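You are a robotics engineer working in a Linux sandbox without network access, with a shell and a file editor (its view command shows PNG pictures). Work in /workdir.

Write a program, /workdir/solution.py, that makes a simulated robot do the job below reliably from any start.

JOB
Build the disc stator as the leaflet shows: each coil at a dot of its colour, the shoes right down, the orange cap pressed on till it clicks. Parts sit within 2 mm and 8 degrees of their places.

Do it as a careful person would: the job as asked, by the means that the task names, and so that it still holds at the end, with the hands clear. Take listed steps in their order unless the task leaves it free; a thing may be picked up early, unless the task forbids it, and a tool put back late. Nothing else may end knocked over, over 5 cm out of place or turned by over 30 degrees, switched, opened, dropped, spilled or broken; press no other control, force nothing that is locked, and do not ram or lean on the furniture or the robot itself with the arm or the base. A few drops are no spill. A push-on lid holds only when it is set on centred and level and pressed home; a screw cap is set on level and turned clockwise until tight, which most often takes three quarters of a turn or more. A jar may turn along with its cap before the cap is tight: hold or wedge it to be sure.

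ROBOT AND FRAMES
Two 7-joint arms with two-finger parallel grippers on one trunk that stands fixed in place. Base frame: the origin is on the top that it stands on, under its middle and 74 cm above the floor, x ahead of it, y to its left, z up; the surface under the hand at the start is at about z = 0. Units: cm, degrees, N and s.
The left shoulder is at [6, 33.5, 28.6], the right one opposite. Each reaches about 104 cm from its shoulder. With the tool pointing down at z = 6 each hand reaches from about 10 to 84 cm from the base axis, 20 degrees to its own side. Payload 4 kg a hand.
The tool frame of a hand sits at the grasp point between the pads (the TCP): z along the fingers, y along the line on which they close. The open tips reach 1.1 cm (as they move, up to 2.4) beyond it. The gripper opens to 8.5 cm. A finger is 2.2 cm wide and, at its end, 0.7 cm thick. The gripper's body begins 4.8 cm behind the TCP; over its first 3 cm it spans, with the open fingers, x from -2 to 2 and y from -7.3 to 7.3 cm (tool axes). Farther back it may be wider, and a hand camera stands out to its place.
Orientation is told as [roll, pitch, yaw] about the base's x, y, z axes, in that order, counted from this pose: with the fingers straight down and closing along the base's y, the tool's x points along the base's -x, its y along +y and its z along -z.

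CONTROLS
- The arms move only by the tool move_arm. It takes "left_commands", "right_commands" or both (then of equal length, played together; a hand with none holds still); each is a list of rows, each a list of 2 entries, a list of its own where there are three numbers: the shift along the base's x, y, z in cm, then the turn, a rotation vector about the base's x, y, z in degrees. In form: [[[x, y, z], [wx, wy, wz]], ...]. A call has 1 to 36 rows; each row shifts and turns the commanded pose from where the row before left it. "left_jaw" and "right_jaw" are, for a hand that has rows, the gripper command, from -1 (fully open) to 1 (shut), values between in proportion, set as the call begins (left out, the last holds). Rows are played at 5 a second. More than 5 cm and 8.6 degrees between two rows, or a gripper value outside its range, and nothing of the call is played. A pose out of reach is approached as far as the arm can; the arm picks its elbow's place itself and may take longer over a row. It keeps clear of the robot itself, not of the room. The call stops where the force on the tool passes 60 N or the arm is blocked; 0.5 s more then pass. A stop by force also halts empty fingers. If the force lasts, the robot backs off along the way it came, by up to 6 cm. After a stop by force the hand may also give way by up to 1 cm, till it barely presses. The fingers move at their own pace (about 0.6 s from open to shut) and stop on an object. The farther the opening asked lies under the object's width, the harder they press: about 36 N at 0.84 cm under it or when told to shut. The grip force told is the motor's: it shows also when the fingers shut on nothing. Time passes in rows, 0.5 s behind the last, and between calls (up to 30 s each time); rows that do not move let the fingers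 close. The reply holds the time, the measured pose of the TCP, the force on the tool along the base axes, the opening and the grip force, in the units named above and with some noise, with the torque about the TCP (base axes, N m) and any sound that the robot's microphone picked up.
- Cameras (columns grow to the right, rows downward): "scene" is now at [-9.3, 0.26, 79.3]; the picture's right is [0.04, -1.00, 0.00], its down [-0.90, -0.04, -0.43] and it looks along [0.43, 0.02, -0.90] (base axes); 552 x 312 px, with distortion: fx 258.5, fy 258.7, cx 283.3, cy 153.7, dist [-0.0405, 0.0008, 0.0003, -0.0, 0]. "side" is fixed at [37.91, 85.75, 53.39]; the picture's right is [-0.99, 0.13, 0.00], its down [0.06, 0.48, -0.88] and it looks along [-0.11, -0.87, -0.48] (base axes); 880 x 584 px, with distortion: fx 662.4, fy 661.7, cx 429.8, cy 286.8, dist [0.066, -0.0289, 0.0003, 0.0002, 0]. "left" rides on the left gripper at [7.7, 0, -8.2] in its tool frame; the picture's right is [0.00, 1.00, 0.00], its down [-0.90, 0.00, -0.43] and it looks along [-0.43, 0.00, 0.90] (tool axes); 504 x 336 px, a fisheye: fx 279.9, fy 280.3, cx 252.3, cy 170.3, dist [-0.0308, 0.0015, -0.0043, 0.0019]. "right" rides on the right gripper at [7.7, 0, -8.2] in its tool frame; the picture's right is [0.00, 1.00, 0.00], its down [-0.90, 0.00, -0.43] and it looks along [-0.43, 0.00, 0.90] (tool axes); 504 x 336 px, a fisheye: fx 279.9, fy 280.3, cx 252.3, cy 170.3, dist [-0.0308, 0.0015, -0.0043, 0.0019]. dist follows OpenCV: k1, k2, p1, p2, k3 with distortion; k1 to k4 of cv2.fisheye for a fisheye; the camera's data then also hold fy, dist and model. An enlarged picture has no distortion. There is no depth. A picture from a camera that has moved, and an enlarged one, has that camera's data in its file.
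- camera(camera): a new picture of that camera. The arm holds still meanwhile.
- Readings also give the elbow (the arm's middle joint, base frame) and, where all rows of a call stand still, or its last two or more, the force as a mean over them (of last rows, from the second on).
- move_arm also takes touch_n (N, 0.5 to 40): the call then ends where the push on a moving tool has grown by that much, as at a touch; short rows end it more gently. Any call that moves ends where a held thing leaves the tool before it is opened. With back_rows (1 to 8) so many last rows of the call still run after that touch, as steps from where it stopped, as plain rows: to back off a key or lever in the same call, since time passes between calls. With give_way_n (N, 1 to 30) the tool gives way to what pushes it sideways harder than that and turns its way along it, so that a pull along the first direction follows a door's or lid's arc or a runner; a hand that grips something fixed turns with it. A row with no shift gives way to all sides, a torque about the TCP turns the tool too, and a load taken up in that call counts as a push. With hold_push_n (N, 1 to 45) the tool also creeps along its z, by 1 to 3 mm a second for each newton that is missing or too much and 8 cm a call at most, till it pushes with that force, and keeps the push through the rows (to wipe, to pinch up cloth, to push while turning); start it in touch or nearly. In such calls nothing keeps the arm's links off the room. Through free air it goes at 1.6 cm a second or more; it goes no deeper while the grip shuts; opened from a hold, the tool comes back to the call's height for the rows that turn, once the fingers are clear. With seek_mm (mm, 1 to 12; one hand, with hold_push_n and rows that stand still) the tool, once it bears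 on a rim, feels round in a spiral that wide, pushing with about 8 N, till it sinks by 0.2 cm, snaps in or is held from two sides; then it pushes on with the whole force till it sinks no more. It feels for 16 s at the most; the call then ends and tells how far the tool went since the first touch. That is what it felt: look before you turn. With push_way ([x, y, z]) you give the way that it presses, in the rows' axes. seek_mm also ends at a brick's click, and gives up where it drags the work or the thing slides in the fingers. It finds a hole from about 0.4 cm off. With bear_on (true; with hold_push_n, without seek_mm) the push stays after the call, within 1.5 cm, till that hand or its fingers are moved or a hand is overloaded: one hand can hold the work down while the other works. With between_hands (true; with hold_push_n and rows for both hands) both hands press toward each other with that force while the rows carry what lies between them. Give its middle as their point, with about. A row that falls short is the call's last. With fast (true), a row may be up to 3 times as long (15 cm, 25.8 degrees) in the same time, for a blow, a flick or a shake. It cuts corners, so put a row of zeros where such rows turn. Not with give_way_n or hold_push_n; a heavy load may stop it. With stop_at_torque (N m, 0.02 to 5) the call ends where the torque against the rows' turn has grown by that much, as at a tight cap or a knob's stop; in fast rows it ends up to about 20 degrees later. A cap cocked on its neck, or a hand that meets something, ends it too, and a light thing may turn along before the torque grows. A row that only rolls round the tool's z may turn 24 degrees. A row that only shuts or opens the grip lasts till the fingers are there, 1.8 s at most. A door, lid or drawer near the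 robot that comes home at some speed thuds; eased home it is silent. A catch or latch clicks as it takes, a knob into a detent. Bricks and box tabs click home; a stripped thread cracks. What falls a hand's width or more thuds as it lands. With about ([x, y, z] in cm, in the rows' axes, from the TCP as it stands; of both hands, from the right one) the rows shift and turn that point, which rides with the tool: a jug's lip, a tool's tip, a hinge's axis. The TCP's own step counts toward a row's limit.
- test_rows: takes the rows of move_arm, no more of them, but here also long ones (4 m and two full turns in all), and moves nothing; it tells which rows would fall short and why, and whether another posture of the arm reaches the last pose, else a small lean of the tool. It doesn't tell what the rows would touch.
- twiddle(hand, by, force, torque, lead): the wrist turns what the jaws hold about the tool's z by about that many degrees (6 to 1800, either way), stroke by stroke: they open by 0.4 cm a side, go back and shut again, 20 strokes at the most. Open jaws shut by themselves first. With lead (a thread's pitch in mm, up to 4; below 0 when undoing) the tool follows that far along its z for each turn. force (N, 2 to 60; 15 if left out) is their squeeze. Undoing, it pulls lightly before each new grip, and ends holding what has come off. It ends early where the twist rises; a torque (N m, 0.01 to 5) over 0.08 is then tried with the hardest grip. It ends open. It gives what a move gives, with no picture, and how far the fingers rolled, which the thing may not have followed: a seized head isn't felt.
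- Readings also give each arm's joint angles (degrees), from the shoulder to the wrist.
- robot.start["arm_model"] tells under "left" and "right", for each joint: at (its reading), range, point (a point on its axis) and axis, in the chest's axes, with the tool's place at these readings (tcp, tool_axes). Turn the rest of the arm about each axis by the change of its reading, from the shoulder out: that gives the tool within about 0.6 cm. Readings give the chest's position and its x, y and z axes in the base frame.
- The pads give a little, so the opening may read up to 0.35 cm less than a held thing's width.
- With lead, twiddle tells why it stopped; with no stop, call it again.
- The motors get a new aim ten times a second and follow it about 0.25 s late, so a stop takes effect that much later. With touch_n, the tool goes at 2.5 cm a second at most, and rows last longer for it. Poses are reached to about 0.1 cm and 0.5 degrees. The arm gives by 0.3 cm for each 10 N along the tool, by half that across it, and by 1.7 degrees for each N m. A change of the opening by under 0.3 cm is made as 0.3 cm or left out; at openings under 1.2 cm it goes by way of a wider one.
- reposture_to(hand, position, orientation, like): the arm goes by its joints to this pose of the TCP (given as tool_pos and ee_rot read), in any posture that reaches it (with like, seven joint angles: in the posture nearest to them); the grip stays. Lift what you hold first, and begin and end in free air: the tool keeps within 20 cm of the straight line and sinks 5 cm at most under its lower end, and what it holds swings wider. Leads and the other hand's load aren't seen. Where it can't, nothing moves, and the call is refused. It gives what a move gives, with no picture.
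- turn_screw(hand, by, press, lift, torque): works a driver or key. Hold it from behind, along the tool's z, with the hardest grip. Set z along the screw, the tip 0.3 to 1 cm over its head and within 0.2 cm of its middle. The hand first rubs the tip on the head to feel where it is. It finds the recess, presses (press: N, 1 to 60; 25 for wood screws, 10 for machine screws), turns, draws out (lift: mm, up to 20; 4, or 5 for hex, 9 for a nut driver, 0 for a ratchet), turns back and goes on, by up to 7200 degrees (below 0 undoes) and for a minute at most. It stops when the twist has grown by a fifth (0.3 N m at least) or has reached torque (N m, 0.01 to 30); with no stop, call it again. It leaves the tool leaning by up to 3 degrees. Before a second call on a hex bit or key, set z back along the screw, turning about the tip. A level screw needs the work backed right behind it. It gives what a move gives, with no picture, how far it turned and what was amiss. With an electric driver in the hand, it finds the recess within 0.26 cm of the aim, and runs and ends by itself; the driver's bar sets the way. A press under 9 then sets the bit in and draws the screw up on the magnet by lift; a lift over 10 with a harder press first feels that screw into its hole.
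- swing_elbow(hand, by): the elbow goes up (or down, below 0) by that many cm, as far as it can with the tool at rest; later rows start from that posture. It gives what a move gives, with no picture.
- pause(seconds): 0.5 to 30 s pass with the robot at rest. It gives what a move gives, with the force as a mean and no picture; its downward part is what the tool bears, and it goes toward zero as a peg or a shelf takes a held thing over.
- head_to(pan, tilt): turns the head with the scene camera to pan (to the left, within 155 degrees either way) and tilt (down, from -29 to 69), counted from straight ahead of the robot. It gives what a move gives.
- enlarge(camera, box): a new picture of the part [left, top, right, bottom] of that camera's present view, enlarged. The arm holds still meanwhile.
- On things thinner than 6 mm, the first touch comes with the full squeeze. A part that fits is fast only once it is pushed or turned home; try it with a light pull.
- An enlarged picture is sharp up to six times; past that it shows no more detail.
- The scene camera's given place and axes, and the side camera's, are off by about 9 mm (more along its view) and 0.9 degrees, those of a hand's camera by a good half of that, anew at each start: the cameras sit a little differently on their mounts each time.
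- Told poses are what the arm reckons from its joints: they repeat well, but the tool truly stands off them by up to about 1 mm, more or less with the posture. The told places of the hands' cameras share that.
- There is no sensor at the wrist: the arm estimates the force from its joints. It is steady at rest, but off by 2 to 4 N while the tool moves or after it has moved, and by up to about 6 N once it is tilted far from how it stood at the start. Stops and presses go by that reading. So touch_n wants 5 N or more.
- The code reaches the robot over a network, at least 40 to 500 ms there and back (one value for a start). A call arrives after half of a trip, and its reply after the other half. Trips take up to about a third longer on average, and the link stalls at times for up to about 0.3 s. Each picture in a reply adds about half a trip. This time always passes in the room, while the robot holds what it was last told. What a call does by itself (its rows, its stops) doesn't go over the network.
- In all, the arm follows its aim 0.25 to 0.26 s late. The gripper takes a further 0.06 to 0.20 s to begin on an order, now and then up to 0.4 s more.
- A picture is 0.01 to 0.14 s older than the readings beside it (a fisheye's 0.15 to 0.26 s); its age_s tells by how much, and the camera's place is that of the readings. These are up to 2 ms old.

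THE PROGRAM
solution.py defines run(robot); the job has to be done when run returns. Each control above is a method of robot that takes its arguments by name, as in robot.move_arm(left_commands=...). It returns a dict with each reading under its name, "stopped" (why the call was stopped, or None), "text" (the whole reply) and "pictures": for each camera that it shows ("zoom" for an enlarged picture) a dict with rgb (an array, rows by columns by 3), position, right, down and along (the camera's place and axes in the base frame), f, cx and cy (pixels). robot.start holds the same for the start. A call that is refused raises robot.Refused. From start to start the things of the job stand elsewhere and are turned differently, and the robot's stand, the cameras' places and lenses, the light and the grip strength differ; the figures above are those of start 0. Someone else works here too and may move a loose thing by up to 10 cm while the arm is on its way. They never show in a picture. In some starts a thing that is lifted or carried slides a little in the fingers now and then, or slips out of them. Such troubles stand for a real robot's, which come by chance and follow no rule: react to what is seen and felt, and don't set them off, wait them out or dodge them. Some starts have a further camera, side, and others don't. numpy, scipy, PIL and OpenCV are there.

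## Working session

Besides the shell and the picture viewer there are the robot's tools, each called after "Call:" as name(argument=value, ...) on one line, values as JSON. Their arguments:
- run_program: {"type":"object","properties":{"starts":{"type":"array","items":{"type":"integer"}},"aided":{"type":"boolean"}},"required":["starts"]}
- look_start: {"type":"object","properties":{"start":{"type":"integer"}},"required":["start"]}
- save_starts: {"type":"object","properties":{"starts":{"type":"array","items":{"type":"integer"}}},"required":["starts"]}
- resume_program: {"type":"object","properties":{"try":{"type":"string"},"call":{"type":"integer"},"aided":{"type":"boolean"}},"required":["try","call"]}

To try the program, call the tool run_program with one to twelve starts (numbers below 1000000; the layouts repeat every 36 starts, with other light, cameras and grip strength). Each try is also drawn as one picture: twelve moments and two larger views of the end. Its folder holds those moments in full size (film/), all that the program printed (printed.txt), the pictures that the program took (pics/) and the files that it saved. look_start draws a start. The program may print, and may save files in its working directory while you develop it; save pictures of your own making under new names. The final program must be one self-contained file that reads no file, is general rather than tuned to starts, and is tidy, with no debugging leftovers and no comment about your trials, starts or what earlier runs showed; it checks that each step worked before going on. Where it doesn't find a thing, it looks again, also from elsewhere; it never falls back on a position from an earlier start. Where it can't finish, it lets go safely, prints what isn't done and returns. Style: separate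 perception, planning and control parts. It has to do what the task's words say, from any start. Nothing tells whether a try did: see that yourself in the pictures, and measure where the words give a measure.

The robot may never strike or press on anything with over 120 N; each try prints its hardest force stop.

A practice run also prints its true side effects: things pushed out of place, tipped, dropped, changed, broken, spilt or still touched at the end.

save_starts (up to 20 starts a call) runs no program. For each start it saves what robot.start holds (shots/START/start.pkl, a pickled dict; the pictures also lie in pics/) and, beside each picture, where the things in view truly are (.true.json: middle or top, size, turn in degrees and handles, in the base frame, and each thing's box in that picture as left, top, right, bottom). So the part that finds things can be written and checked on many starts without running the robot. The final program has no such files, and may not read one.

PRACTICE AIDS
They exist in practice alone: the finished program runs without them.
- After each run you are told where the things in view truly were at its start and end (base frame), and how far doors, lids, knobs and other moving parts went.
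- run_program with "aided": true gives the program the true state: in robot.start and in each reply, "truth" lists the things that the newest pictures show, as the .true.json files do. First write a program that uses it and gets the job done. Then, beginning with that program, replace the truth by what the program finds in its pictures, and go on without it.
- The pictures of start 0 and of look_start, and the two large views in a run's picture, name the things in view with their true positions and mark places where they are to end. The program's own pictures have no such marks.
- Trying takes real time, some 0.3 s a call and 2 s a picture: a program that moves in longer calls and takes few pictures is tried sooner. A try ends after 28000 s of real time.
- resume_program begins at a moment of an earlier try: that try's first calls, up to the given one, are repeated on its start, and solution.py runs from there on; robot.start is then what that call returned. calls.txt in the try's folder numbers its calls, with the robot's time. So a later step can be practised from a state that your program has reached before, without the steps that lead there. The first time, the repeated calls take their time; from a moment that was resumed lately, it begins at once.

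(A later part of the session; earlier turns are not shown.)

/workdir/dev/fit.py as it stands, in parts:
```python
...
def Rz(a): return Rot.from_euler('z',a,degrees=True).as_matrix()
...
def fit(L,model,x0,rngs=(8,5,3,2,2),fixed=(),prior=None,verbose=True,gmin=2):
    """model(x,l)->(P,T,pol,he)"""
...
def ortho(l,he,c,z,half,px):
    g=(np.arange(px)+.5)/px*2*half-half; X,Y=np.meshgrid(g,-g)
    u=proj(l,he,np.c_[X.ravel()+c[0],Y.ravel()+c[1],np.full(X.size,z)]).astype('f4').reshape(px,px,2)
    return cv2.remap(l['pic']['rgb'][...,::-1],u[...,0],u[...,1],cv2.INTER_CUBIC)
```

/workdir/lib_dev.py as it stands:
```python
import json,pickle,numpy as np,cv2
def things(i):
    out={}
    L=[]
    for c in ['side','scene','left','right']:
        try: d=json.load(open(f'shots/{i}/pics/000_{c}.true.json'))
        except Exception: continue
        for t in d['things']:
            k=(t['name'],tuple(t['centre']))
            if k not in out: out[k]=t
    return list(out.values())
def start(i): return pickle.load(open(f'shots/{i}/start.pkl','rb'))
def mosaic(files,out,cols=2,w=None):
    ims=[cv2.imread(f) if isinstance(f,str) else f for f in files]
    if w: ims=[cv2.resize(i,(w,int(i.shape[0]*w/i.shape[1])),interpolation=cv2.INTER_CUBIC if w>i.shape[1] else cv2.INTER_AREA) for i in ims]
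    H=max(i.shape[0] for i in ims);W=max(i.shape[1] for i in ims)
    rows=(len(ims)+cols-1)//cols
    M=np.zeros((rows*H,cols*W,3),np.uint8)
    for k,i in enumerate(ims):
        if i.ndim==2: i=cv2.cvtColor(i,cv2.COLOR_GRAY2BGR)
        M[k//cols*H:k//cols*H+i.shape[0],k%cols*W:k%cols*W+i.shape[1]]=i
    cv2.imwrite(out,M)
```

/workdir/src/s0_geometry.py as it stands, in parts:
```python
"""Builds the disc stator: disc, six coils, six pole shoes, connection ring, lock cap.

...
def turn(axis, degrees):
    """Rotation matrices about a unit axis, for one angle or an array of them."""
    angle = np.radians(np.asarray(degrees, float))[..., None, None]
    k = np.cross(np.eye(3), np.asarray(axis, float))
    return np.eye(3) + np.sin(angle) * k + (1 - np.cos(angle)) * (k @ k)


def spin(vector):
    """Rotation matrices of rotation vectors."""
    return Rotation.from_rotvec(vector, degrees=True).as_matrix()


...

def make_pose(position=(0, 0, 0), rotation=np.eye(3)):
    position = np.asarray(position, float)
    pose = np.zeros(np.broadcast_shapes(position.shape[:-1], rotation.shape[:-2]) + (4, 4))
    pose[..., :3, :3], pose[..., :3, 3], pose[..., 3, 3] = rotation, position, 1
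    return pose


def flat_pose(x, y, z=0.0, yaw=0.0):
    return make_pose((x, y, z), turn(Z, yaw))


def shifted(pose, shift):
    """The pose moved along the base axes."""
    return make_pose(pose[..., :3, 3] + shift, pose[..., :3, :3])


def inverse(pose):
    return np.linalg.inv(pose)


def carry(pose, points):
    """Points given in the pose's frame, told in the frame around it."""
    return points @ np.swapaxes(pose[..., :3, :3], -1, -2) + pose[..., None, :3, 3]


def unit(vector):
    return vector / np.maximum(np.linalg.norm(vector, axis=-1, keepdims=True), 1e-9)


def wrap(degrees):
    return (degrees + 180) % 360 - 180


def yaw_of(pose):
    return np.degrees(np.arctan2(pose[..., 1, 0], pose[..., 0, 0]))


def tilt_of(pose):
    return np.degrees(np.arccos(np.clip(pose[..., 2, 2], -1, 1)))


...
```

View /tmp/m1.png

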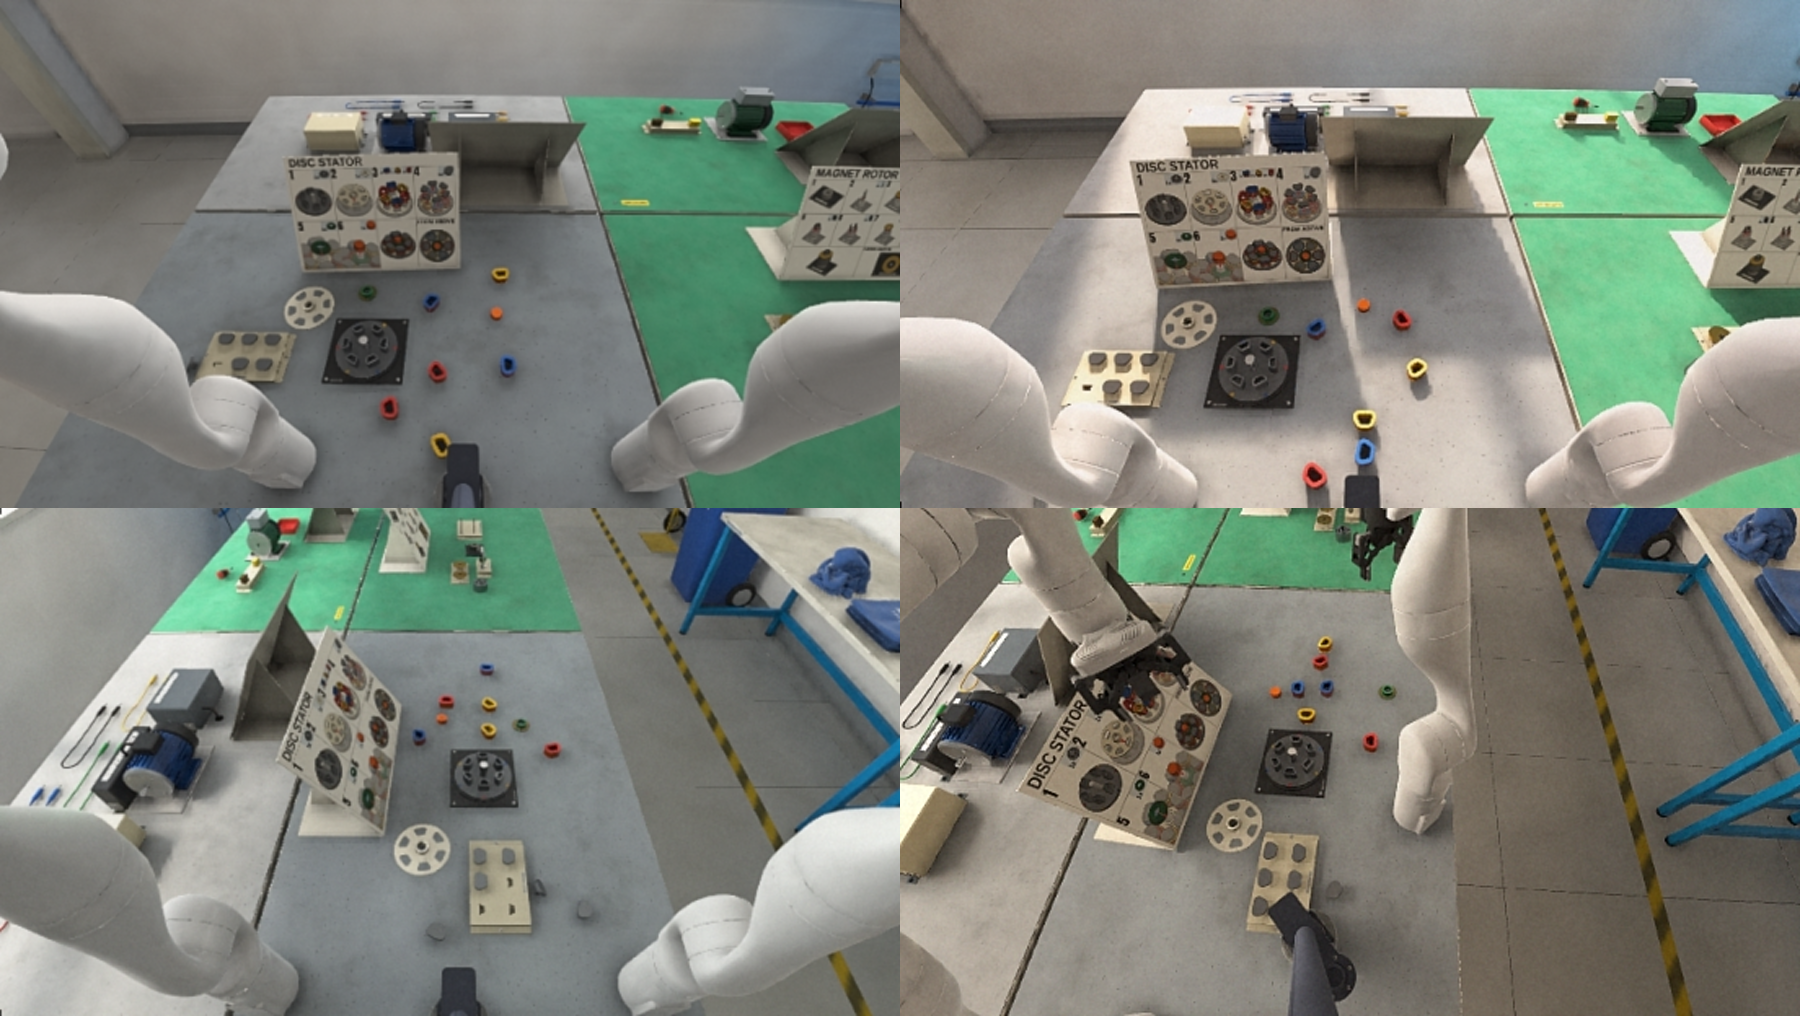

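```bash
cd /workdir; cat > /tmp/m2.py <<'E'
import sys; sys.path.insert(0,'.'); sys.path.insert(0,'dev')
from lib_dev import *
from fit import *
he=pickle.load(open('/tmp/he0.pkl','rb'))
L=pickle.load(open('runs/004_start0/log.pkl','rb'))
sz=set()
for i in range(36):
    T=things(i)
    for t in T:
        if 'leaf' in t['name']: sz.add(tuple(t['size']))
    P=np.array([t['centre'] for t in T if 'leaf' not in t['name']]); N=[t['name'] for t in T if 'leaf' not in t['name']]
    D=np.linalg.norm(P[:,None,:2]-P[None,:,:2],axis=2)+np.eye(len(P))*99
    for a in range(len(P)):
        for b in range(len(P)):
            if P[a,2]==1.3 and P[b,2]==1.3: D[a,b]=99
    lf=[t for t in T if 'leaf' in t['name']]
    ty=[t['yaw'] for t in T if t['centre'][2]==1.3 and 'shoe' in t['name']]
    print(i,len(P),round(D.min(),1),[(t['centre'][:2],t['yaw']) for t in lf],ty[:1],end=' | ')
print(sz)
def sq(h,z,a,c,n=12):
    P=[];T=[]
    for k in range(4):
        R=Rz(a+90*k)
        for f in np.linspace(-.9,.9,n): P.append(R@[h,f*h,0]+[c[0],c[1],z]); T.append(R@[0,1,0])
    return np.array(P),np.array(T)
LL=[L[i] for i in (1,2,4,5,7,8,10,11,0,3,6,9)]
def model(x,l):
    P,T=sq(x['h'],x['z'],x['a'],(x['x'],x['y']))
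    return P,T,None,he['right']
x=fit(LL,model,dict(h=9,z=.6,a=0,x=29.2,y=2.0),rngs=(10,6,3,2))
ims=[ortho(L[i],he['right'],(29.2,2.0),z,10.5,630) for i,z in ((1,.6),(7,1.4))]
L5=pickle.load(open('runs/008_start26/log.pkl','rb'))
print([(l['tag'],l['cam']) for l in L5[:-1]])
ims.append(ortho(L[28],he['left'],(27.6,29.5),1.6,12,630)); ims.append(ortho(L[0],he['right'],(27.6,29.5),1.6,12,630))
mosaic(ims,'/tmp/m1.png',2)
E
python3 /tmp/m2.py
```

```text
0 15 9.4 [([59.3, 5.1], -91.0)] [0.0] | 1 15 7.1 [([54.7, 14.5], -87.0)] [0.0] | 2 16 7.7 [] [0.0] | 3 15 7.5 [([56.0, 25.5], -2.0)] [90.0] | 4 15 7.5 [([58.5, 26.7], 2.0)] [90.0] | 5 16 7.3 [] [0.0] | 6 15 6.3 [([60.4, -4.1], -93.0)] [0.0] | 7 16 7.5 [] [0.0] | 8 15 5.8 [([53.8, 2.5], -48.0)] [45.0] | 9 15 6.9 [([60.2, 22.5], -90.0)] [0.0] | 10 16 8.0 [] [0.0] | 11 16 7.2 [] [0.0] | 12 16 8.3 [] [0.0] | 13 16 5.8 [] [0.0] | 14 16 8.6 [] [0.0] | 15 16 6.8 [] [90.0] | 16 16 6.8 [] [0.0] | 17 15 8.4 [([47.7, -25.4], -180.0)] [-90.0] | 18 15 6.8 [([60.1, 22.7], -93.0)] [0.0] | 19 16 7.2 [] [0.0] | 20 15 7.1 [([56.7, 17.6], -92.0)] [0.0] | 21 15 9.0 [([61.4, 34.2], -94.0)] [0.0] | 22 15 8.4 [([49.4, -26.5], 177.0)] [-90.0] | 23 15 7.7 [([61.7, 26.0], 1.0)] [90.0] | 24 16 6.6 [] [0.0] | 25 16 5.5 [] [0.0] | 26 15 6.7 [([57.5, 26.2], 0.0)] [90.0] | 27 15 7.6 [([61.2, 8.3], -88.0)] [0.0] | 28 15 6.9 [([58.9, 28.1], -90.0)] [0.0] | 29 16 7.7 [] [0.0] | 30 16 6.4 [] [0.0] | 31 15 9.6 [([51.3, 7.7], -90.0)] [0.0] | 32 16 7.3 [] [0.0] | 33 15 7.0 [([59.7, 26.5], 3.0)] [90.0] | 34 16 6.9 [] [0.0] | 35 15 7.8 [([54.8, 20.7], -89.0)] [0.0] | {(42.0, 19.3, 26.5)}
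{'h': 8.833, 'z': 0.391, 'a': -0.025, 'x': 29.422, 'y': 2.131}
med [0.48, 0.8, 0.21, 0.66, 0.15, 0.28, 0.26, 0.53, 0.55, 0.53, 0.36, 0.24]
[('scene', 'scene'), ('scene', 'scene'), ('scene', 'scene'), ('hand', 'right'), ('hand', 'right'), ('hand', 'right')]
```

View /tmp/m1.png

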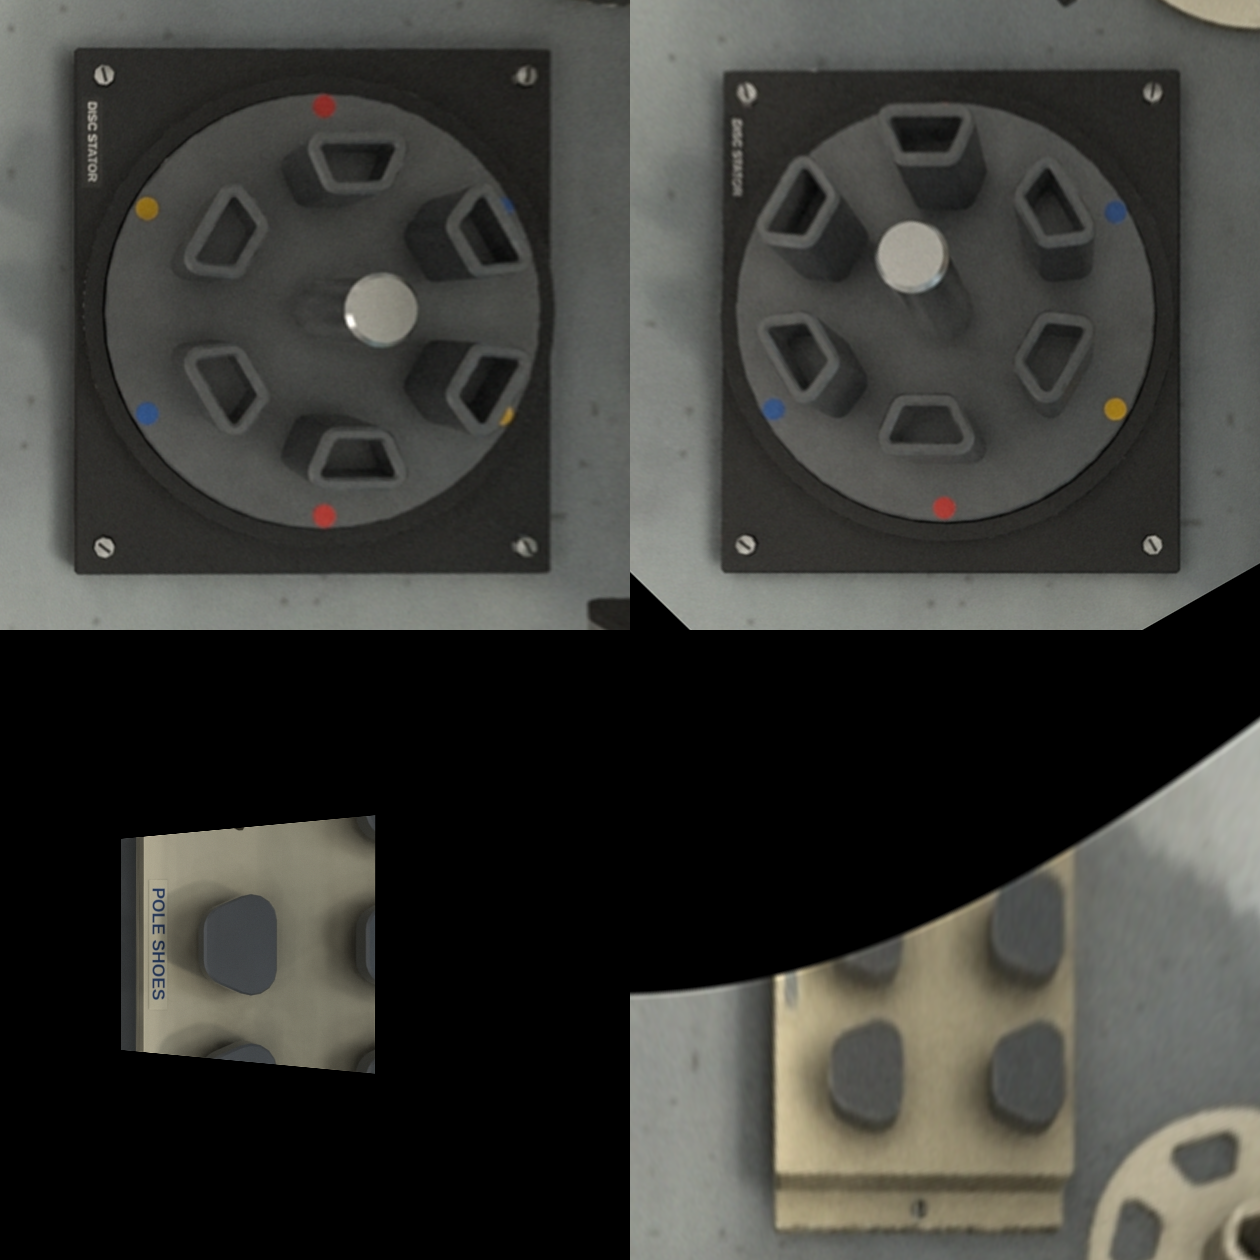

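```bash
cd /workdir; cat > src/s1_shapes.py <<'E'
# =============================================================================
# The things of the job
# =============================================================================

FLANK = 24.0            # slant of the flanks of teeth, coils and shoes
TOOTH_RADIUS = 4.2
TOOTH_TOP = 3.87
POST_TOP = 5.3
PLATE_TOP = 1.4
DOT_RADIUS = 6.6
TRAY_FLOOR = 0.4
SLOTS = [flat_pose(0, 0, 0, 60 * k) @ flat_pose(TOOTH_RADIUS, 0) for k in range(6)]
POCKETS = [flat_pose(x, y, TRAY_FLOOR) for x in (-3.0, 3.0) for y in (-5.5, 0.0, 5.5)]
COIL_COLOURS = ("red", "yellow", "blue")


def circle(radius, corners=24):
    return radius * turn(Z, np.arange(corners) * 360 / corners)[:, :2, 0]


def oblong(half_x, half_y):
    return np.array([(1, -1), (1, 1), (-1, 1), (-1, -1)]) * (half_x, half_y)


def wedge(half_depth, half_width, corner):
    """A trapezoid with round corners and its wide side toward +x."""
    slant = np.radians(FLANK)
    outline = []
    for x, first, last, count in ((1, 0, 90 + FLANK, 6), (-1, 90 + FLANK, 180, 4)):
        x *= half_depth - corner
        y = half_width + x * np.tan(slant) - corner / np.cos(slant)
        outline.append((x, y) + corner * turn(Z, np.linspace(first, last, count))[:, :2, 0])
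    half = np.vstack(outline)
    return np.vstack([half, half[::-1] * (1, -1)])


def placed(outline, pose):
    return outline @ pose[:2, :2].T + pose[:2, 3]


def along_outline(outline, step):
    """Evenly spread points of a counter-clockwise outline, and its outward normals there."""
    sides = np.roll(outline, -1, 0) - outline
    ends = np.cumsum(np.linalg.norm(sides, axis=1))
    count = max(8, round(ends[-1] / step))
    at = (np.arange(count) + 0.5) * ends[-1] / count
    k = np.searchsorted(ends, at)
    way = unit(sides[k])
    return outline[k] + sides[k] - way * (ends[k] - at)[:, None], way[:, ::-1] * (1, -1)


def clip_rays(normals, offsets, start, way):
    """The stretch of each ray start + t * way that lies behind all the planes."""
    room, rate = offsets - start @ normals.T, way @ normals.T
    t = room / np.where(np.abs(rate) < 1e-9, 1e-9, rate)
    return np.where(rate < -1e-9, t, -np.inf).max(-1), np.where(rate < -1e-9, np.inf, t).min(-1)


def walls(outline):
    normals = unit(np.roll(outline, -1, 0) - outline)[:, ::-1] * (1, -1)
    return normals, (normals * outline).sum(1)


@dataclass
class Prism:
    """An upright block with a convex outline and convex holes."""
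    outline: np.ndarray
    bottom: float
    top: float
    holes: tuple = ()
    foot: bool = True       # whether its lower edge shows
    bevel: float = 0.0

    def edges(self, step):
        """Rows of: point, normal of the wall, normal of the level face that meets it."""
        rims = [(self.outline, 1, self.top - self.bevel, 1)] + [(h, -1, self.top, 1) for h in self.holes]
        if self.foot:
            rims.append((self.outline, 1, self.bottom, -1))
        for outline, outward, z, up in rims:
            for point, normal in zip(*along_outline(outline, step)):
                yield (*point, z), (*(outward * normal), 0), (0, 0, up)

    def blocks(self, start, way):
        """Whether rays of unit direction run through its material."""
        near, far = clip_rays(*walls(self.outline), start[..., :2], way[..., :2])
        heights = np.array([self.top - self.bevel, -self.bottom])
        low, high = clip_rays(np.array([Z, -Z]), heights, start, way)
        near, far = np.maximum(np.maximum(near, low), 0), np.minimum(far, high)
        depth = far - near
        for hole in self.holes:
            low, high = clip_rays(*walls(hole), start[..., :2], way[..., :2])
            depth = depth - np.maximum(np.minimum(far, high) - np.maximum(near, low), 0)
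        return depth > 0.02


@dataclass(eq=False)
class Shape:
    """A rigid thing; its frame stands under its middle when it is upright."""
    name: str
    paint: str
    prisms: list
    step: float = 0.25              # spacing of the edge points
    period: float = 360.0           # the turn after which it looks the same; 0 if round
    marks: tuple = ()               # flat outlines, each with its height
    topples: tuple = ()             # other ways to lie: (direction, angle) of the tilt

    def __post_init__(self):
        rows = [row for prism in self.prisms for row in prism.edges(self.step)]
        for outline, z in self.marks:
            rows += [((*p, z), (*n, 0), (0, 0, 0)) for p, n in zip(*along_outline(outline, self.step / 2))]
        self.points, self.wall, self.level = np.array(rows, float).transpose(1, 0, 2)
        self.tangents = np.cross(Z, self.wall)
        self.corners = np.array([(*c, z) for p in self.prisms for c in p.outline for z in (p.bottom, p.top)])
        self.half = np.abs(self.corners).max(0)[:2]
        self.height = self.corners[:, 2].max()
        self.middle = Z * self.height / 2
        self.radius = np.linalg.norm(self.corners - self.middle, axis=1).max()

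    def blocks(self, start, way):
        return np.any([prism.blocks(start, way) for prism in self.prisms], axis=0)

    def edge_weights(self, eye):
        """How plainly each edge point shows from eyes in its own frame: 0 hidden, 1 on its contour."""
        way = unit(eye[..., None, :] - self.points)
        wall, level = (way * self.wall).sum(-1) > 0, (way * self.level).sum(-1) > 0
        weights = np.where(wall & level, 0.4, 1.0) * (wall | level)
        weights[..., self.level[:, 2] == 0] = 1.0
        return weights * ~self.blocks(np.broadcast_to(self.points, way.shape), way)

    def lying(self, rotation, x, y, floor=0.0):
        """Its poses with these rotations, on a floor, with its middle over a point."""
        low = (self.corners @ np.swapaxes(rotation, -1, -2))[..., 2].min(-1)
        position = (x, y, floor) - (rotation @ self.middle) * (1, 1, 0) - low[..., None] * Z
        return make_pose(position, rotation)

    def rests(self, toppled):
        """The rotations in which it can rest, finely enough for a first match."""
        step = min(12.0, 36.0 / self.radius)
        rests = [turn(Z, np.arange(0, max(self.period, 1), step))]
        for direction, angle in self.topples if toppled else ():
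            yaws = np.arange(0, 360 if self.period or angle < 180 else 1, 15.0)
            rests.append(turn(Z, yaws) @ turn(turn(Z, direction) @ Y, angle))
        return np.concatenate(rests)


SIDES = (0, 90 + FLANK, 180, 270 - FLANK)

YOKE = Shape("yoke", "dark", [
    Prism(circle(6.98, 48), 0.6, PLATE_TOP, foot=False),
    Prism(circle(0.955), PLATE_TOP, POST_TOP, foot=False, bevel=0.08),
    *[Prism(placed(wedge(0.89, 1.277, 0.52), slot), PLATE_TOP, TOOTH_TOP,
            (placed(wedge(0.533, 0.888, 0.18), slot),), foot=False) for slot in SLOTS]],
    step=0.4, period=60,
    marks=[(circle(0.375) + DOT_RADIUS * slot[:2, 0], PLATE_TOP) for slot in SLOTS])
NEST = Shape("nest", "dark", [Prism(oblong(7.85, 8.7), 0, 0.6, foot=False)], step=1.0, period=180,
             marks=[(circle(6.98, 48), PLATE_TOP)])
TRAY = Shape("tray", "cream", [Prism(oblong(5.7, 8.5), 0, 1.6), Prism(oblong(5.7, 10.6), 0, TRAY_FLOOR)],
             step=1.0, period=180)
DISC = Shape("insulating disc", "cream", [
    Prism(circle(6.05, 48), 0, 0.25, [placed(wedge(0.933, 1.326, 0.563), slot) for slot in SLOTS], foot=False),
    Prism(circle(1.49), 0.25, 1.4, (circle(0.985),), foot=False)], step=0.4, period=60)
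COILS = {colour: Shape(f"{colour} coil", colour, [
    Prism(wedge(1.6, 2.078, 1.25), 0, 2.2, (wedge(0.968, 1.387, 0.624),))],
    topples=[(side, 90) for side in SIDES]) for colour in COIL_COLOURS}
SHOE = Shape("pole shoe", "dark", [
    Prism(wedge(1.34, 1.77, 0.95), 1.2, 1.8, bevel=0.07), Prism(wedge(0.46, 0.8, 0.15), 0, 1.2)],
    topples=[(side, 52) for side in SIDES] + [(0, 180)])
RING = Shape("connection ring", "green", [
    Prism(circle(2.4), 0, 0.25, (circle(1.0),), foot=False),
    Prism(circle(1.41), 0.25, 1.3, (circle(1.0),), foot=False)], period=0, topples=[(0, 135), (0, 180)])
CAP = Shape("lock cap", "orange", [Prism(circle(1.43), 0, 1.5, bevel=0.08)], step=0.2, period=0,
            topples=[(0, 90)])
PARTS = [DISC, *COILS.values(), SHOE, RING, CAP]
NEEDED = {DISC: 1, **dict.fromkeys(COILS.values(), 2), SHOE: 6, RING: 1, CAP: 1}

# The leaflet is a board that leans back from its lower edge, with its face toward -x.
LEAFLET = Shape("leaflet", "cream", [Prism(oblong(15.8, 21.0), -0.3, 0, foot=False)], step=1.5)
LEAFLET_LEAN = make_pose(rotation=turn(Y, -57.0)) @ flat_pose(15.8, 0)


@dataclass(eq=False)
class Thing:
    shape: Shape
    pose: np.ndarray
    score: float = 1.0      # how well the pictures bore it out
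    doubt: float = 0.0      # how far off its place may be

    @property
    def middle(self):
        return carry(self.pose, self.shape.middle[None])[0]

    def hides(self, points, eye):
        local = inverse(self.pose)
        points, eye = carry(local, points), carry(local, eye[None])
        return self.shape.blocks(points, unit(eye - points))


E
cat > src/s2_vision.py <<'E'
# =============================================================================
# Perception: measuring things in pictures
# =============================================================================

# Paints as: hue, spread of the hue, least saturation.
HUES = {"red": (0, 11, 0.45), "orange": (22, 9, 0.6), "yellow": (45, 12, 0.55), "green": (140, 40, 0.3),
        "blue": (216, 18, 0.42), "cream": (44, 28, 0.1)}


def likeness(rgb, paint):
    """How much each colour of an array looks like a paint, from 0 to 1."""
    hsv = cv2.cvtColor(np.asarray(rgb, np.float32).reshape(-1, 1, 3), cv2.COLOR_RGB2HSV)
    hue, saturation, value = hsv.reshape(np.shape(rgb)).T
    if paint == "dark":
        return np.clip((0.4 - saturation) / 0.15, 0, 1).T
    middle, spread, least = HUES[paint]
    like = np.clip(2 - 1.5 * np.abs(wrap(hue - middle)) / spread, 0, 1)
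    like *= np.clip(0.5 + 2.5 * (saturation / least - 1), 0, 1) * np.clip(value / 15 - 1, 0, 1)
    if paint == "cream":
        like *= np.clip((0.55 - saturation) / 0.1, 0, 1)
    return like.T


class View:
    """A picture and the camera that took it."""

    def __init__(self, picture, correction=np.eye(4), tool=None, screens=()):
        self.rgb = cv2.GaussianBlur(np.asarray(picture["rgb"], np.float32), (0, 0), 0.7)
        self.size = np.array(self.rgb.shape[1::-1])
        axes = Rotation.from_matrix(np.transpose([picture[k] for k in ("right", "down", "along")]))
        self.told = make_pose(picture["position"], axes.as_matrix())
        self.pose = correction @ self.told
        self.focal = np.array([picture["f"], picture.get("fy", picture["f"])])
        self.centre = np.array([picture["cx"], picture["cy"]])
        self.fisheye = picture.get("model") == "fisheye"
        self.dist = np.asarray(picture.get("dist", np.zeros(5)))
        self.tool = tool            # the pose of the hand that carries the camera
        self.screens = screens      # that hand's fingers

    @property
    def eye(self):
        return self.pose[:3, 3]

    def bend(self, flat):
        """The lens's effect on ideal picture coordinates."""
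        r = np.maximum(np.linalg.norm(flat, axis=-1, keepdims=True), 1e-9)
        if self.fisheye:
            angle = np.arctan(r)
            return flat * angle / r * np.polyval([*self.dist[3::-1], 1], angle ** 2)
        return flat * np.polyval([self.dist[1], self.dist[0], 1], np.minimum(r, 2.5) ** 2)

    def project(self, points, pose=None):
        pose = self.pose if pose is None else pose
        local = (points - pose[:3, 3]) @ pose[:3, :3]
        return self.bend(local[..., :2] / np.maximum(local[..., 2:], 1e-3)) * self.focal + self.centre

    def on_level(self, pixels, z):
        """Where the rays through pixels meet a level plane."""
        bent = flat = (np.asarray(pixels, float) - self.centre) / self.focal
        for _ in range(30):
            flat = flat + bent - self.bend(flat)
        rays = np.concatenate([flat, np.ones_like(flat[..., :1])], -1) @ self.pose[:3, :3].T
        return self.eye + rays * (z - self.eye[2]) / np.minimum(rays[..., 2:], -1e-3)

    def shows(self, points, border=3):
        pixels = self.project(points)
        return np.all((pixels > border) & (pixels < self.size - 1 - border), axis=-1)

    def clear(self, points, others=()):
        """Which points are in the picture and not behind a finger or one of the other things."""
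        clear = self.shows(points)
        for thing in (*self.screens, *others):
            clear &= ~thing.hides(points, self.eye)
        return clear

    def scale(self, point):
        """Pixels to a centimetre at a point."""
        return self.focal[0] / np.linalg.norm(point - self.eye)

    def colours(self, pixels):
        pixels = np.clip(pixels, -1e4, 1e4).astype(np.float32)
        rows = pixels.reshape(len(pixels), -1, 2)
        colours = cv2.remap(self.rgb, rows, None, cv2.INTER_LINEAR, borderMode=cv2.BORDER_REPLICATE)
        return colours.reshape(*pixels.shape[:-1], 3)

    def plan_view(self, centre, half, cell):
        """The picture laid on the level plane through centre: colours and points, x along the columns."""
        line = np.arange(-half, half + 1) * cell
        points = centre + np.stack([*np.meshgrid(line, line), np.zeros((len(line),) * 2)], -1)
        return self.colours(self.project(points)), points

    def edges_near(self, pixels, normals, reach):
        """The plainest edge along each normal: how far off it lies, and its strength from 0 to 1."""
        steps = np.arange(-reach - 1.5, reach + 1.6, 0.5)
        line = pixels[:, None] + steps[:, None] * normals[:, None]
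        aside = (normals[:, ::-1] * (1, -1))[:, None]
        profile = np.mean([self.colours(line + k * aside) for k in (-1.5, 0, 1.5)], axis=0)
        slope, steps = np.linalg.norm(profile[:, 2:] - profile[:, :-2], axis=2), steps[1:-1]
        low, peak, high = slope[:, :-2], slope[:, 1:-1], slope[:, 2:]
        strength = peak / (peak + 4 + 0.04 * profile[:, 2:-2].mean(2)) * ((peak >= low) & (peak > high))
        offsets = steps[1:-1] + 0.25 * (low - high) / np.minimum(low - 2 * peak + high, -1e-6)
        best = np.argmax(strength ** 2 * np.exp(-0.5 * (steps[1:-1] / reach) ** 2), axis=1)
        rows = np.arange(len(pixels))
        return np.clip(offsets[rows, best], -reach - 1, reach + 1), strength[rows, best]


@dataclass
class Trace:
    """A thing's edge points, and where one picture shows them."""
    view: View
    points: np.ndarray      # in the thing's frame
    pixels: np.ndarray
    normals: np.ndarray
    weights: np.ndarray

    def misses(self, pose, camera=None):
        return ((self.view.project(carry(pose, self.points), camera) - self.pixels) * self.normals).sum(1)


def outline_in(view, thing, others):
    """The edge points of a thing that a view should show: indices, weights, pixels, normals there."""
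    shape, pose = thing.shape, thing.pose
    points = carry(pose, shape.points)
    weights = shape.edge_weights(carry(inverse(pose), view.eye[None])[0]) * view.clear(points, others)
    seen = np.flatnonzero(weights)
    pixels = view.project(points[seen])
    way = unit(view.project(points[seen] + 0.01 * shape.tangents[seen] @ pose[:3, :3].T) - pixels)
    return seen, weights[seen], pixels, way[:, ::-1] * (1, -1)


def trace(view, thing, others, reach):
    seen, weights, pixels, normals = outline_in(view, thing, others)
    offsets, strength = view.edges_near(pixels, normals, reach) if len(seen) else np.zeros((2, 0))
    return Trace(view, thing.shape.points[seen], pixels + offsets[:, None] * normals, normals, weights * strength)


def fit(views, thing, slack, others=(), axes=np.eye(3), reach=0.3):
    """The thing, moved so that its edges meet those in the pictures.

    slack tells how far it may plausibly shift along and turn about the axes.
    """
    def moved(change):
        rotation = spin(axes @ change[3:])
        return make_pose(thing.middle + axes @ change[:3], rotation) @ shifted(thing.pose, -thing.middle)

    change, nudges = np.zeros(6), np.diag([0.01] * 3 + [0.2] * 3)
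    stiffness = np.diag(1 / np.square(slack))
    for share in (1.0, 0.7, 0.45, 0.3, 0.15, 0.0):
        now = Thing(thing.shape, moved(change))
        reaches = [max(1.5, share * reach * view.scale(now.middle)) for view in views]
        traces = [trace(view, now, others, pixels) for view, pixels in zip(views, reaches)]
        weights = np.concatenate([t.weights for t in traces])
        noise = np.concatenate([np.full(len(t.weights), 0.4 * pixels) for t, pixels in zip(traces, reaches)])

        def misses(change):
            return np.concatenate([t.misses(moved(change)) for t in traces]) / noise

        slopes = np.transpose([(misses(change + nudge) - misses(change)) / nudge.sum() for nudge in nudges])
        for _ in range(4):
            miss = misses(change)
            weighted = slopes.T * (0.25 * weights / (1 + miss ** 2))
            change = change - np.linalg.solve(weighted @ slopes + stiffness, weighted @ miss + stiffness @ change)
    found = Thing(thing.shape, moved(change))
    found.score = min(support(view, found, others) for view in views)
    return found


def support(view, thing, others=()):
    """How well a picture bears out a thing's edges, from 0 to 1."""
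    seen, weights, pixels, normals = outline_in(view, thing, others)
    if len(seen) < 10:
        return 0.0
    play = max(1.0, 0.04 * view.scale(thing.middle))
    across = (normals[:, ::-1] * (1, -1))
    places = pixels[:, None] + np.array([-play, 0, play])[:, None] * normals[:, None]
    slopes = [np.square(view.colours(places + 0.7 * way[:, None]) - view.colours(places - 0.7 * way[:, None])).sum(2)
              for way in (normals, across)]
    floor = np.square(2.5 + 0.025 * view.colours(places).mean(2))
    agreement = ((slopes[0] - slopes[1]) / (slopes[0] + slopes[1] + floor)) @ (0.25, 0.5, 0.25)
    return float(agreement @ weights / weights.sum())


def painted(view, thing, others=()):
    """The share of a thing's rim that has its paint."""
    shape = thing.shape
    rim = (shape.level[:, 2] > 0) & (shape.points[:, 2] > shape.height - 0.2)
    points = shape.points[rim] - 0.2 * shape.wall[rim]
    points[:, 2] = shape.height if carry(inverse(thing.pose), view.eye[None])[0, 2] > shape.height / 2 else 0
    points = carry(thing.pose, points)
    points = points[view.clear(points, others)]
    return float(likeness(view.colours(view.project(points)), shape.paint).mean()) if len(points) else 0.0


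def edge_field(colours):
    """Two maps whose product with (cos 2a, sin 2a) tells how plainly an edge faces the direction a."""
    dx, dy = (cv2.Sobel(colours, cv2.CV_32F, k, 1 - k, scale=1 / 8) for k in (1, 0))
    xx, yy, xy = (dx * dx).sum(2), (dy * dy).sum(2), (dx * dy).sum(2)
    total = xx + yy + np.square(2 + 0.02 * colours.mean(2))
    return cv2.GaussianBlur(np.dstack([(xx - yy) / total, 2 * xy / total]), (0, 0), 0.8)


def guesses(view, shape, centre, reach, rotations, floor, count):
    """The poses near a point, in the given rotations, whose edges best match a picture."""
    centre = np.array([*centre[:2], floor + shape.height / 2])
    cell = max(1.0 / view.scale(centre), shape.radius / 30)
    poses = shape.lying(rotations, *centre[:2], floor)
    weights = shape.edge_weights(carry(inverse(poses), view.eye[None])[:, 0])

    def laid_flat(points):
        rays = carry(poses, points) - view.eye
        return (view.eye + rays * (centre[2] - view.eye[2]) / rays[..., 2:] - centre)[..., :2] / cell

    flat = laid_flat(shape.points)
    way = unit(laid_flat(shape.points + 0.01 * shape.tangents) - flat)
    facing = np.stack([way[..., 1] ** 2 - way[..., 0] ** 2, -2 * way[..., 0] * way[..., 1]], -1)
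    facing *= (weights / np.sqrt(weights.sum(1, keepdims=True)))[..., None]
    half, steps = int(np.abs(flat).max()) + 2, int(reach / cell) + 1
    colours, points = view.plan_view(centre, half + steps, cell)
    field = edge_field(colours) * view.shows(points)[..., None]
    best, which = np.full((2 * steps + 1,) * 2, -1.0, np.float32), np.zeros((2 * steps + 1,) * 2, int)
    for k, spots in enumerate(np.rint(flat).astype(int) + half):
        pattern = np.zeros((2 * half + 1, 2 * half + 1, 2), np.float32)
        np.add.at(pattern, (spots[:, 1], spots[:, 0]), facing[k])
        scores = cv2.matchTemplate(field, pattern, cv2.TM_CCORR)
        which[scores > best] = k
        best = np.maximum(best, scores)
    peaks = np.argwhere(best >= cv2.dilate(best, np.ones((5, 5))))
    peaks = peaks[np.argsort(-best[tuple(peaks.T)])[:count]]
    return [shifted(poses[which[row, column]], ((column - steps) * cell, (row - steps) * cell, 0))
            for row, column in peaks]


E
cat > /tmp/names.py <<'E'
import sys; sys.path.insert(0,'.')
from lib_dev import *
print({t['name'] for i in range(36) for t in things(i)})
print([ (t['name'],t['centre'],t['size'],t['yaw']) for t in things(2) if t['size'][0]>15])
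for i in (12,20,24,26,29): print([t for t in things(i) if t['tilt']>5])
E
python3 /tmp/names.py
```

```text
{'connection ring', 'yellow coil', 'pole shoe', 'leaflet', 'lock cap', 'insulating disc', 'toothed stator yoke', 'blue coil', 'red coil'}
[]
[{'name': 'pole shoe', 'centre': [24.5, 60.7, 1.1], 'size': [2.7, 3.6, 1.8], 'yaw': -157.0, 'tilt': 52, 'foot_top_z': [-1.2, 3.4], 'box': [292, 474, 328, 516]}]
[{'name': 'pole shoe', 'centre': [18.3, 56.3, 0.9], 'size': [2.7, 3.6, 1.8], 'yaw': -84.0, 'tilt': 52, 'foot_top_z': [-0.7, 2.5], 'box': [315, 370, 333, 386]}]
[{'name': 'pole shoe', 'centre': [24.4, 50.6, 0.9], 'size': [2.7, 3.6, 1.8], 'yaw': 32.0, 'tilt': 52, 'foot_top_z': [-0.7, 2.5], 'box': [574, 235, 591, 253]}]
[{'name': 'pole shoe', 'centre': [24.2, -15.9, 0.9], 'size': [2.7, 3.6, 1.8], 'yaw': -73.0, 'tilt': 52, 'foot_top_z': [-0.7, 2.5], 'box': [311, 255, 328, 273]}]
[{'name': 'pole shoe', 'centre': [29.0, 50.5, 0.9], 'size': [2.7, 3.6, 1.8], 'yaw': 54.0, 'tilt': 52, 'foot_top_z': [-0.7, 2.5], 'box': [367, 432, 393, 458]}]
```

```bash
cd /workdir; cat > build.sh <<'E'
#!/bin/bash
# build.sh        -> final solution.py ; build.sh dev [file...] -> with dev hooks appended
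cd /workdir
cat src/s*.py > /tmp/sol.py
cp /tmp/sol.py dev/sol.py
if [ "$1" = dev ]; then shift; for f in "$@"; do printf '\n\n' >> /tmp/sol.py; cat dev/$f >> /tmp/sol.py; done; fi
cp /tmp/sol.py solution.py
E
chmod +x build.sh; cat > dev/t.py <<'E'
# offline helpers: from t import *
import sys,glob,pickle,time,json,os
sys.path.insert(0,'/workdir'); sys.path.insert(0,'/workdir/dev')
open('/workdir/dev/sol.py','w').write(''.join(open(f).read() for f in sorted(glob.glob('/workdir/src/s*.py'))))
from sol import *
import sol
from lib_dev import things,start,mosaic
np.set_printoptions(precision=2,suppress=True,linewidth=160)
def overlay(view,things,others=(),crop=None,size=400):
    """BGR picture with the things' visible edge points."""
    im=np.clip(view.rgb,0,255).astype('u1')[...,::-1].copy(); x0=y0=0
    if crop is not None:
        c=view.project(things[0].middle if crop is True else np.array(crop[0])); h=int(view.scale(things[0].middle if crop is True else np.array(crop[0]))*(things[0].shape.radius*1.5 if crop is True else crop[1]))+4
        x0,y0=int(c[0])-h,int(c[1])-h
        im=cv2.warpAffine(im,np.float32([[1,0,-x0],[0,1,-y0]]),(2*h,2*h))
    sc=size/im.shape[1]; im=cv2.resize(im,None,fx=sc,fy=sc,interpolation=cv2.INTER_CUBIC)
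    for t in things:
        seen,w,px,n=outline_in(view,t,[o for o in others if o is not t])
        for u,k in zip(px,w):
            u=(u-(x0,y0)+.5)*sc-.5
            cv2.circle(im,(int(u[0]*16),int(u[1]*16)),14,(255,0,255) if k>.9 else (255,255,0),-1,cv2.LINE_AA,4)
    return im
def label(im,s): cv2.putText(im,s,(3,14),0,.45,(0,0,0),3,cv2.LINE_AA); cv2.putText(im,s,(3,14),0,.45,(255,255,255),1,cv2.LINE_AA); return im
def tell(t): return f"{t.shape.name[:9]} {t.pose[:3,3].round(2).tolist()} yaw {yaw_of(t.pose):.1f} tilt {tilt_of(t.pose):.1f} s {t.score:.2f}"
E
cat > /tmp/v1.py <<'E'
import sys; sys.path.insert(0,'/workdir/dev')
from t import *
he=pickle.load(open('/tmp/he0.pkl','rb'))
def view_of(l):
    h=l['cam']; T=make_pose(l['st'][h+'_tool_pos'],Rotation.from_euler('xyz',l['st'][h+'_ee_rot'],degrees=True).as_matrix()@TOOL_DOWN)
    R=spin(he[h][3:]); c=np.array([7.7,0,-8.2]); E=make_pose(c+he[h][:3]-R@c,R)
    return View(l['pic'],T@E@inverse(T),T)
L=pickle.load(open('runs/004_start0/log.pkl','rb')); ims=[]
for idx,shape,c,fl in (((1,),YOKE,(30,3),0),((5,),YOKE,(30,3),0),((8,),YOKE,(28,1),0),((22,),YOKE,(30,3),0),((12,13,14),COILS['yellow'],(30,-26),0),((15,16,17),RING,(42,0),0),((18,19,20),CAP,(50,-31),0),((25,26,27),DISC,(41,18),0),((28,29,30),SHOE,(24,29),.4),((31,32,33),SHOE,(15,40),0),((1,),NEST,(30,3),0),((0,),TRAY,(27,29),0)):
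    V=[view_of(L[i]) for i in idx]; t0=time.time()
    G=guesses(V[0],shape,c,2.5,shape.rests(True),fl,3); t1=time.time()
    F=[fit(V[:1],Thing(shape,g),(1,1,.1,2,2,10)) for g in G]; t2=time.time()
    b=max(F,key=lambda t:t.score); j=fit(V,b,(1,1,1,10,10,10))
    print(tell(b),'| joint',tell(j),'paint %.2f'%painted(V[0],b),[round(f.score,2) for f in F],'%.2f %.2f'%(t1-t0,t2-t1))
    ims.append(overlay(V[0],[j],crop=True if shape not in(YOKE,NEST,TRAY) else None))
mosaic(ims,'/tmp/m1.png',4)
E
python3 /tmp/v1.py
```

```text
yoke [29.18, 2.12, -0.06] yaw 30.1 tilt 0.1 s 0.84 | joint yoke [29.16, 2.12, -0.02] yaw 30.1 tilt 0.1 s 0.84 paint 1.00 [0.84, 0.12, 0.08] 0.06 0.13
yoke [29.12, 2.4, -0.47] yaw 29.4 tilt 1.7 s 0.45 | joint yoke [29.12, 2.27, -0.36] yaw 29.8 tilt 2.1 s 0.50 paint 1.00 [0.45, 0.22, 0.19] 0.05 0.12
yoke [29.2, 2.13, -0.03] yaw 30.0 tilt 0.1 s 0.82 | joint yoke [29.21, 2.12, -0.01] yaw 29.9 tilt 0.1 s 0.82 paint 1.00 [0.82, 0.2, 0.21] 0.04 0.12
yoke [29.12, 1.97, -0.03] yaw 30.0 tilt 0.0 s 0.84 | joint yoke [29.11, 1.98, 0.0] yaw 30.0 tilt 0.1 s 0.84 paint 1.00 [0.84, 0.16, 0.16] 0.05 0.13
yellow co [29.88, -26.79, 0.11] yaw 171.4 tilt 0.8 s 0.84 | joint yellow co [29.88, -26.74, 0.05] yaw 171.8 tilt 0.8 s 0.75 paint 1.00 [0.84, 0.4, 0.36] 0.29 0.04
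connectio [42.94, 0.55, 0.1] yaw 3.3 tilt 0.4 s 0.66 | joint connectio [42.95, 0.52, -0.01] yaw 13.7 tilt 1.7 s 0.60 paint 1.00 [0.66, 0.48, 0.07] 0.06 0.05
lock cap [50.43, -29.87, -0.08] yaw 2.4 tilt 1.9 s 0.75 | joint lock cap [50.44, -29.86, -0.04] yaw 5.6 tilt 3.2 s 0.70 paint 1.00 [0.75, 0.34, 0.18] 0.09 0.05
insulatin [39.91, 18.48, 0.09] yaw 46.9 tilt 0.1 s 0.95 | joint insulatin [39.92, 18.48, 0.07] yaw 47.0 tilt 0.0 s 0.95 paint 0.66 [0.95, 0.16, 0.09] 0.03 0.08
pole shoe [25.85, 29.5, 0.76] yaw -0.2 tilt 53.7 s 0.52 | joint pole shoe [25.87, 29.37, 0.81] yaw 5.6 tilt 55.1 s 0.53 paint 1.00 [0.51, 0.52, 0.29] 0.38 0.05
pole shoe [15.64, 40.24, -0.03] yaw -123.5 tilt 0.4 s 0.61 | joint pole shoe [15.76, 40.22, 0.08] yaw -122.8 tilt 5.1 s 0.61 paint 1.00 [0.61, 0.24, 0.2] 0.35 0.05
nest [29.14, 2.13, 0.02] yaw 0.0 tilt 0.1 s 0.92 | joint nest [29.13, 2.12, 0.06] yaw 0.1 tilt 0.3 s 0.92 paint 1.00 [0.92] 0.08 0.02
tray [26.41, 30.23, 0.01] yaw 3.3 tilt 0.4 s 0.70 | joint tray [26.83, 30.42, -0.69] yaw 0.8 tilt 4.5 s 0.66 paint 0.90 [0.4, 0.7, 0.28] 0.09 0.06
```

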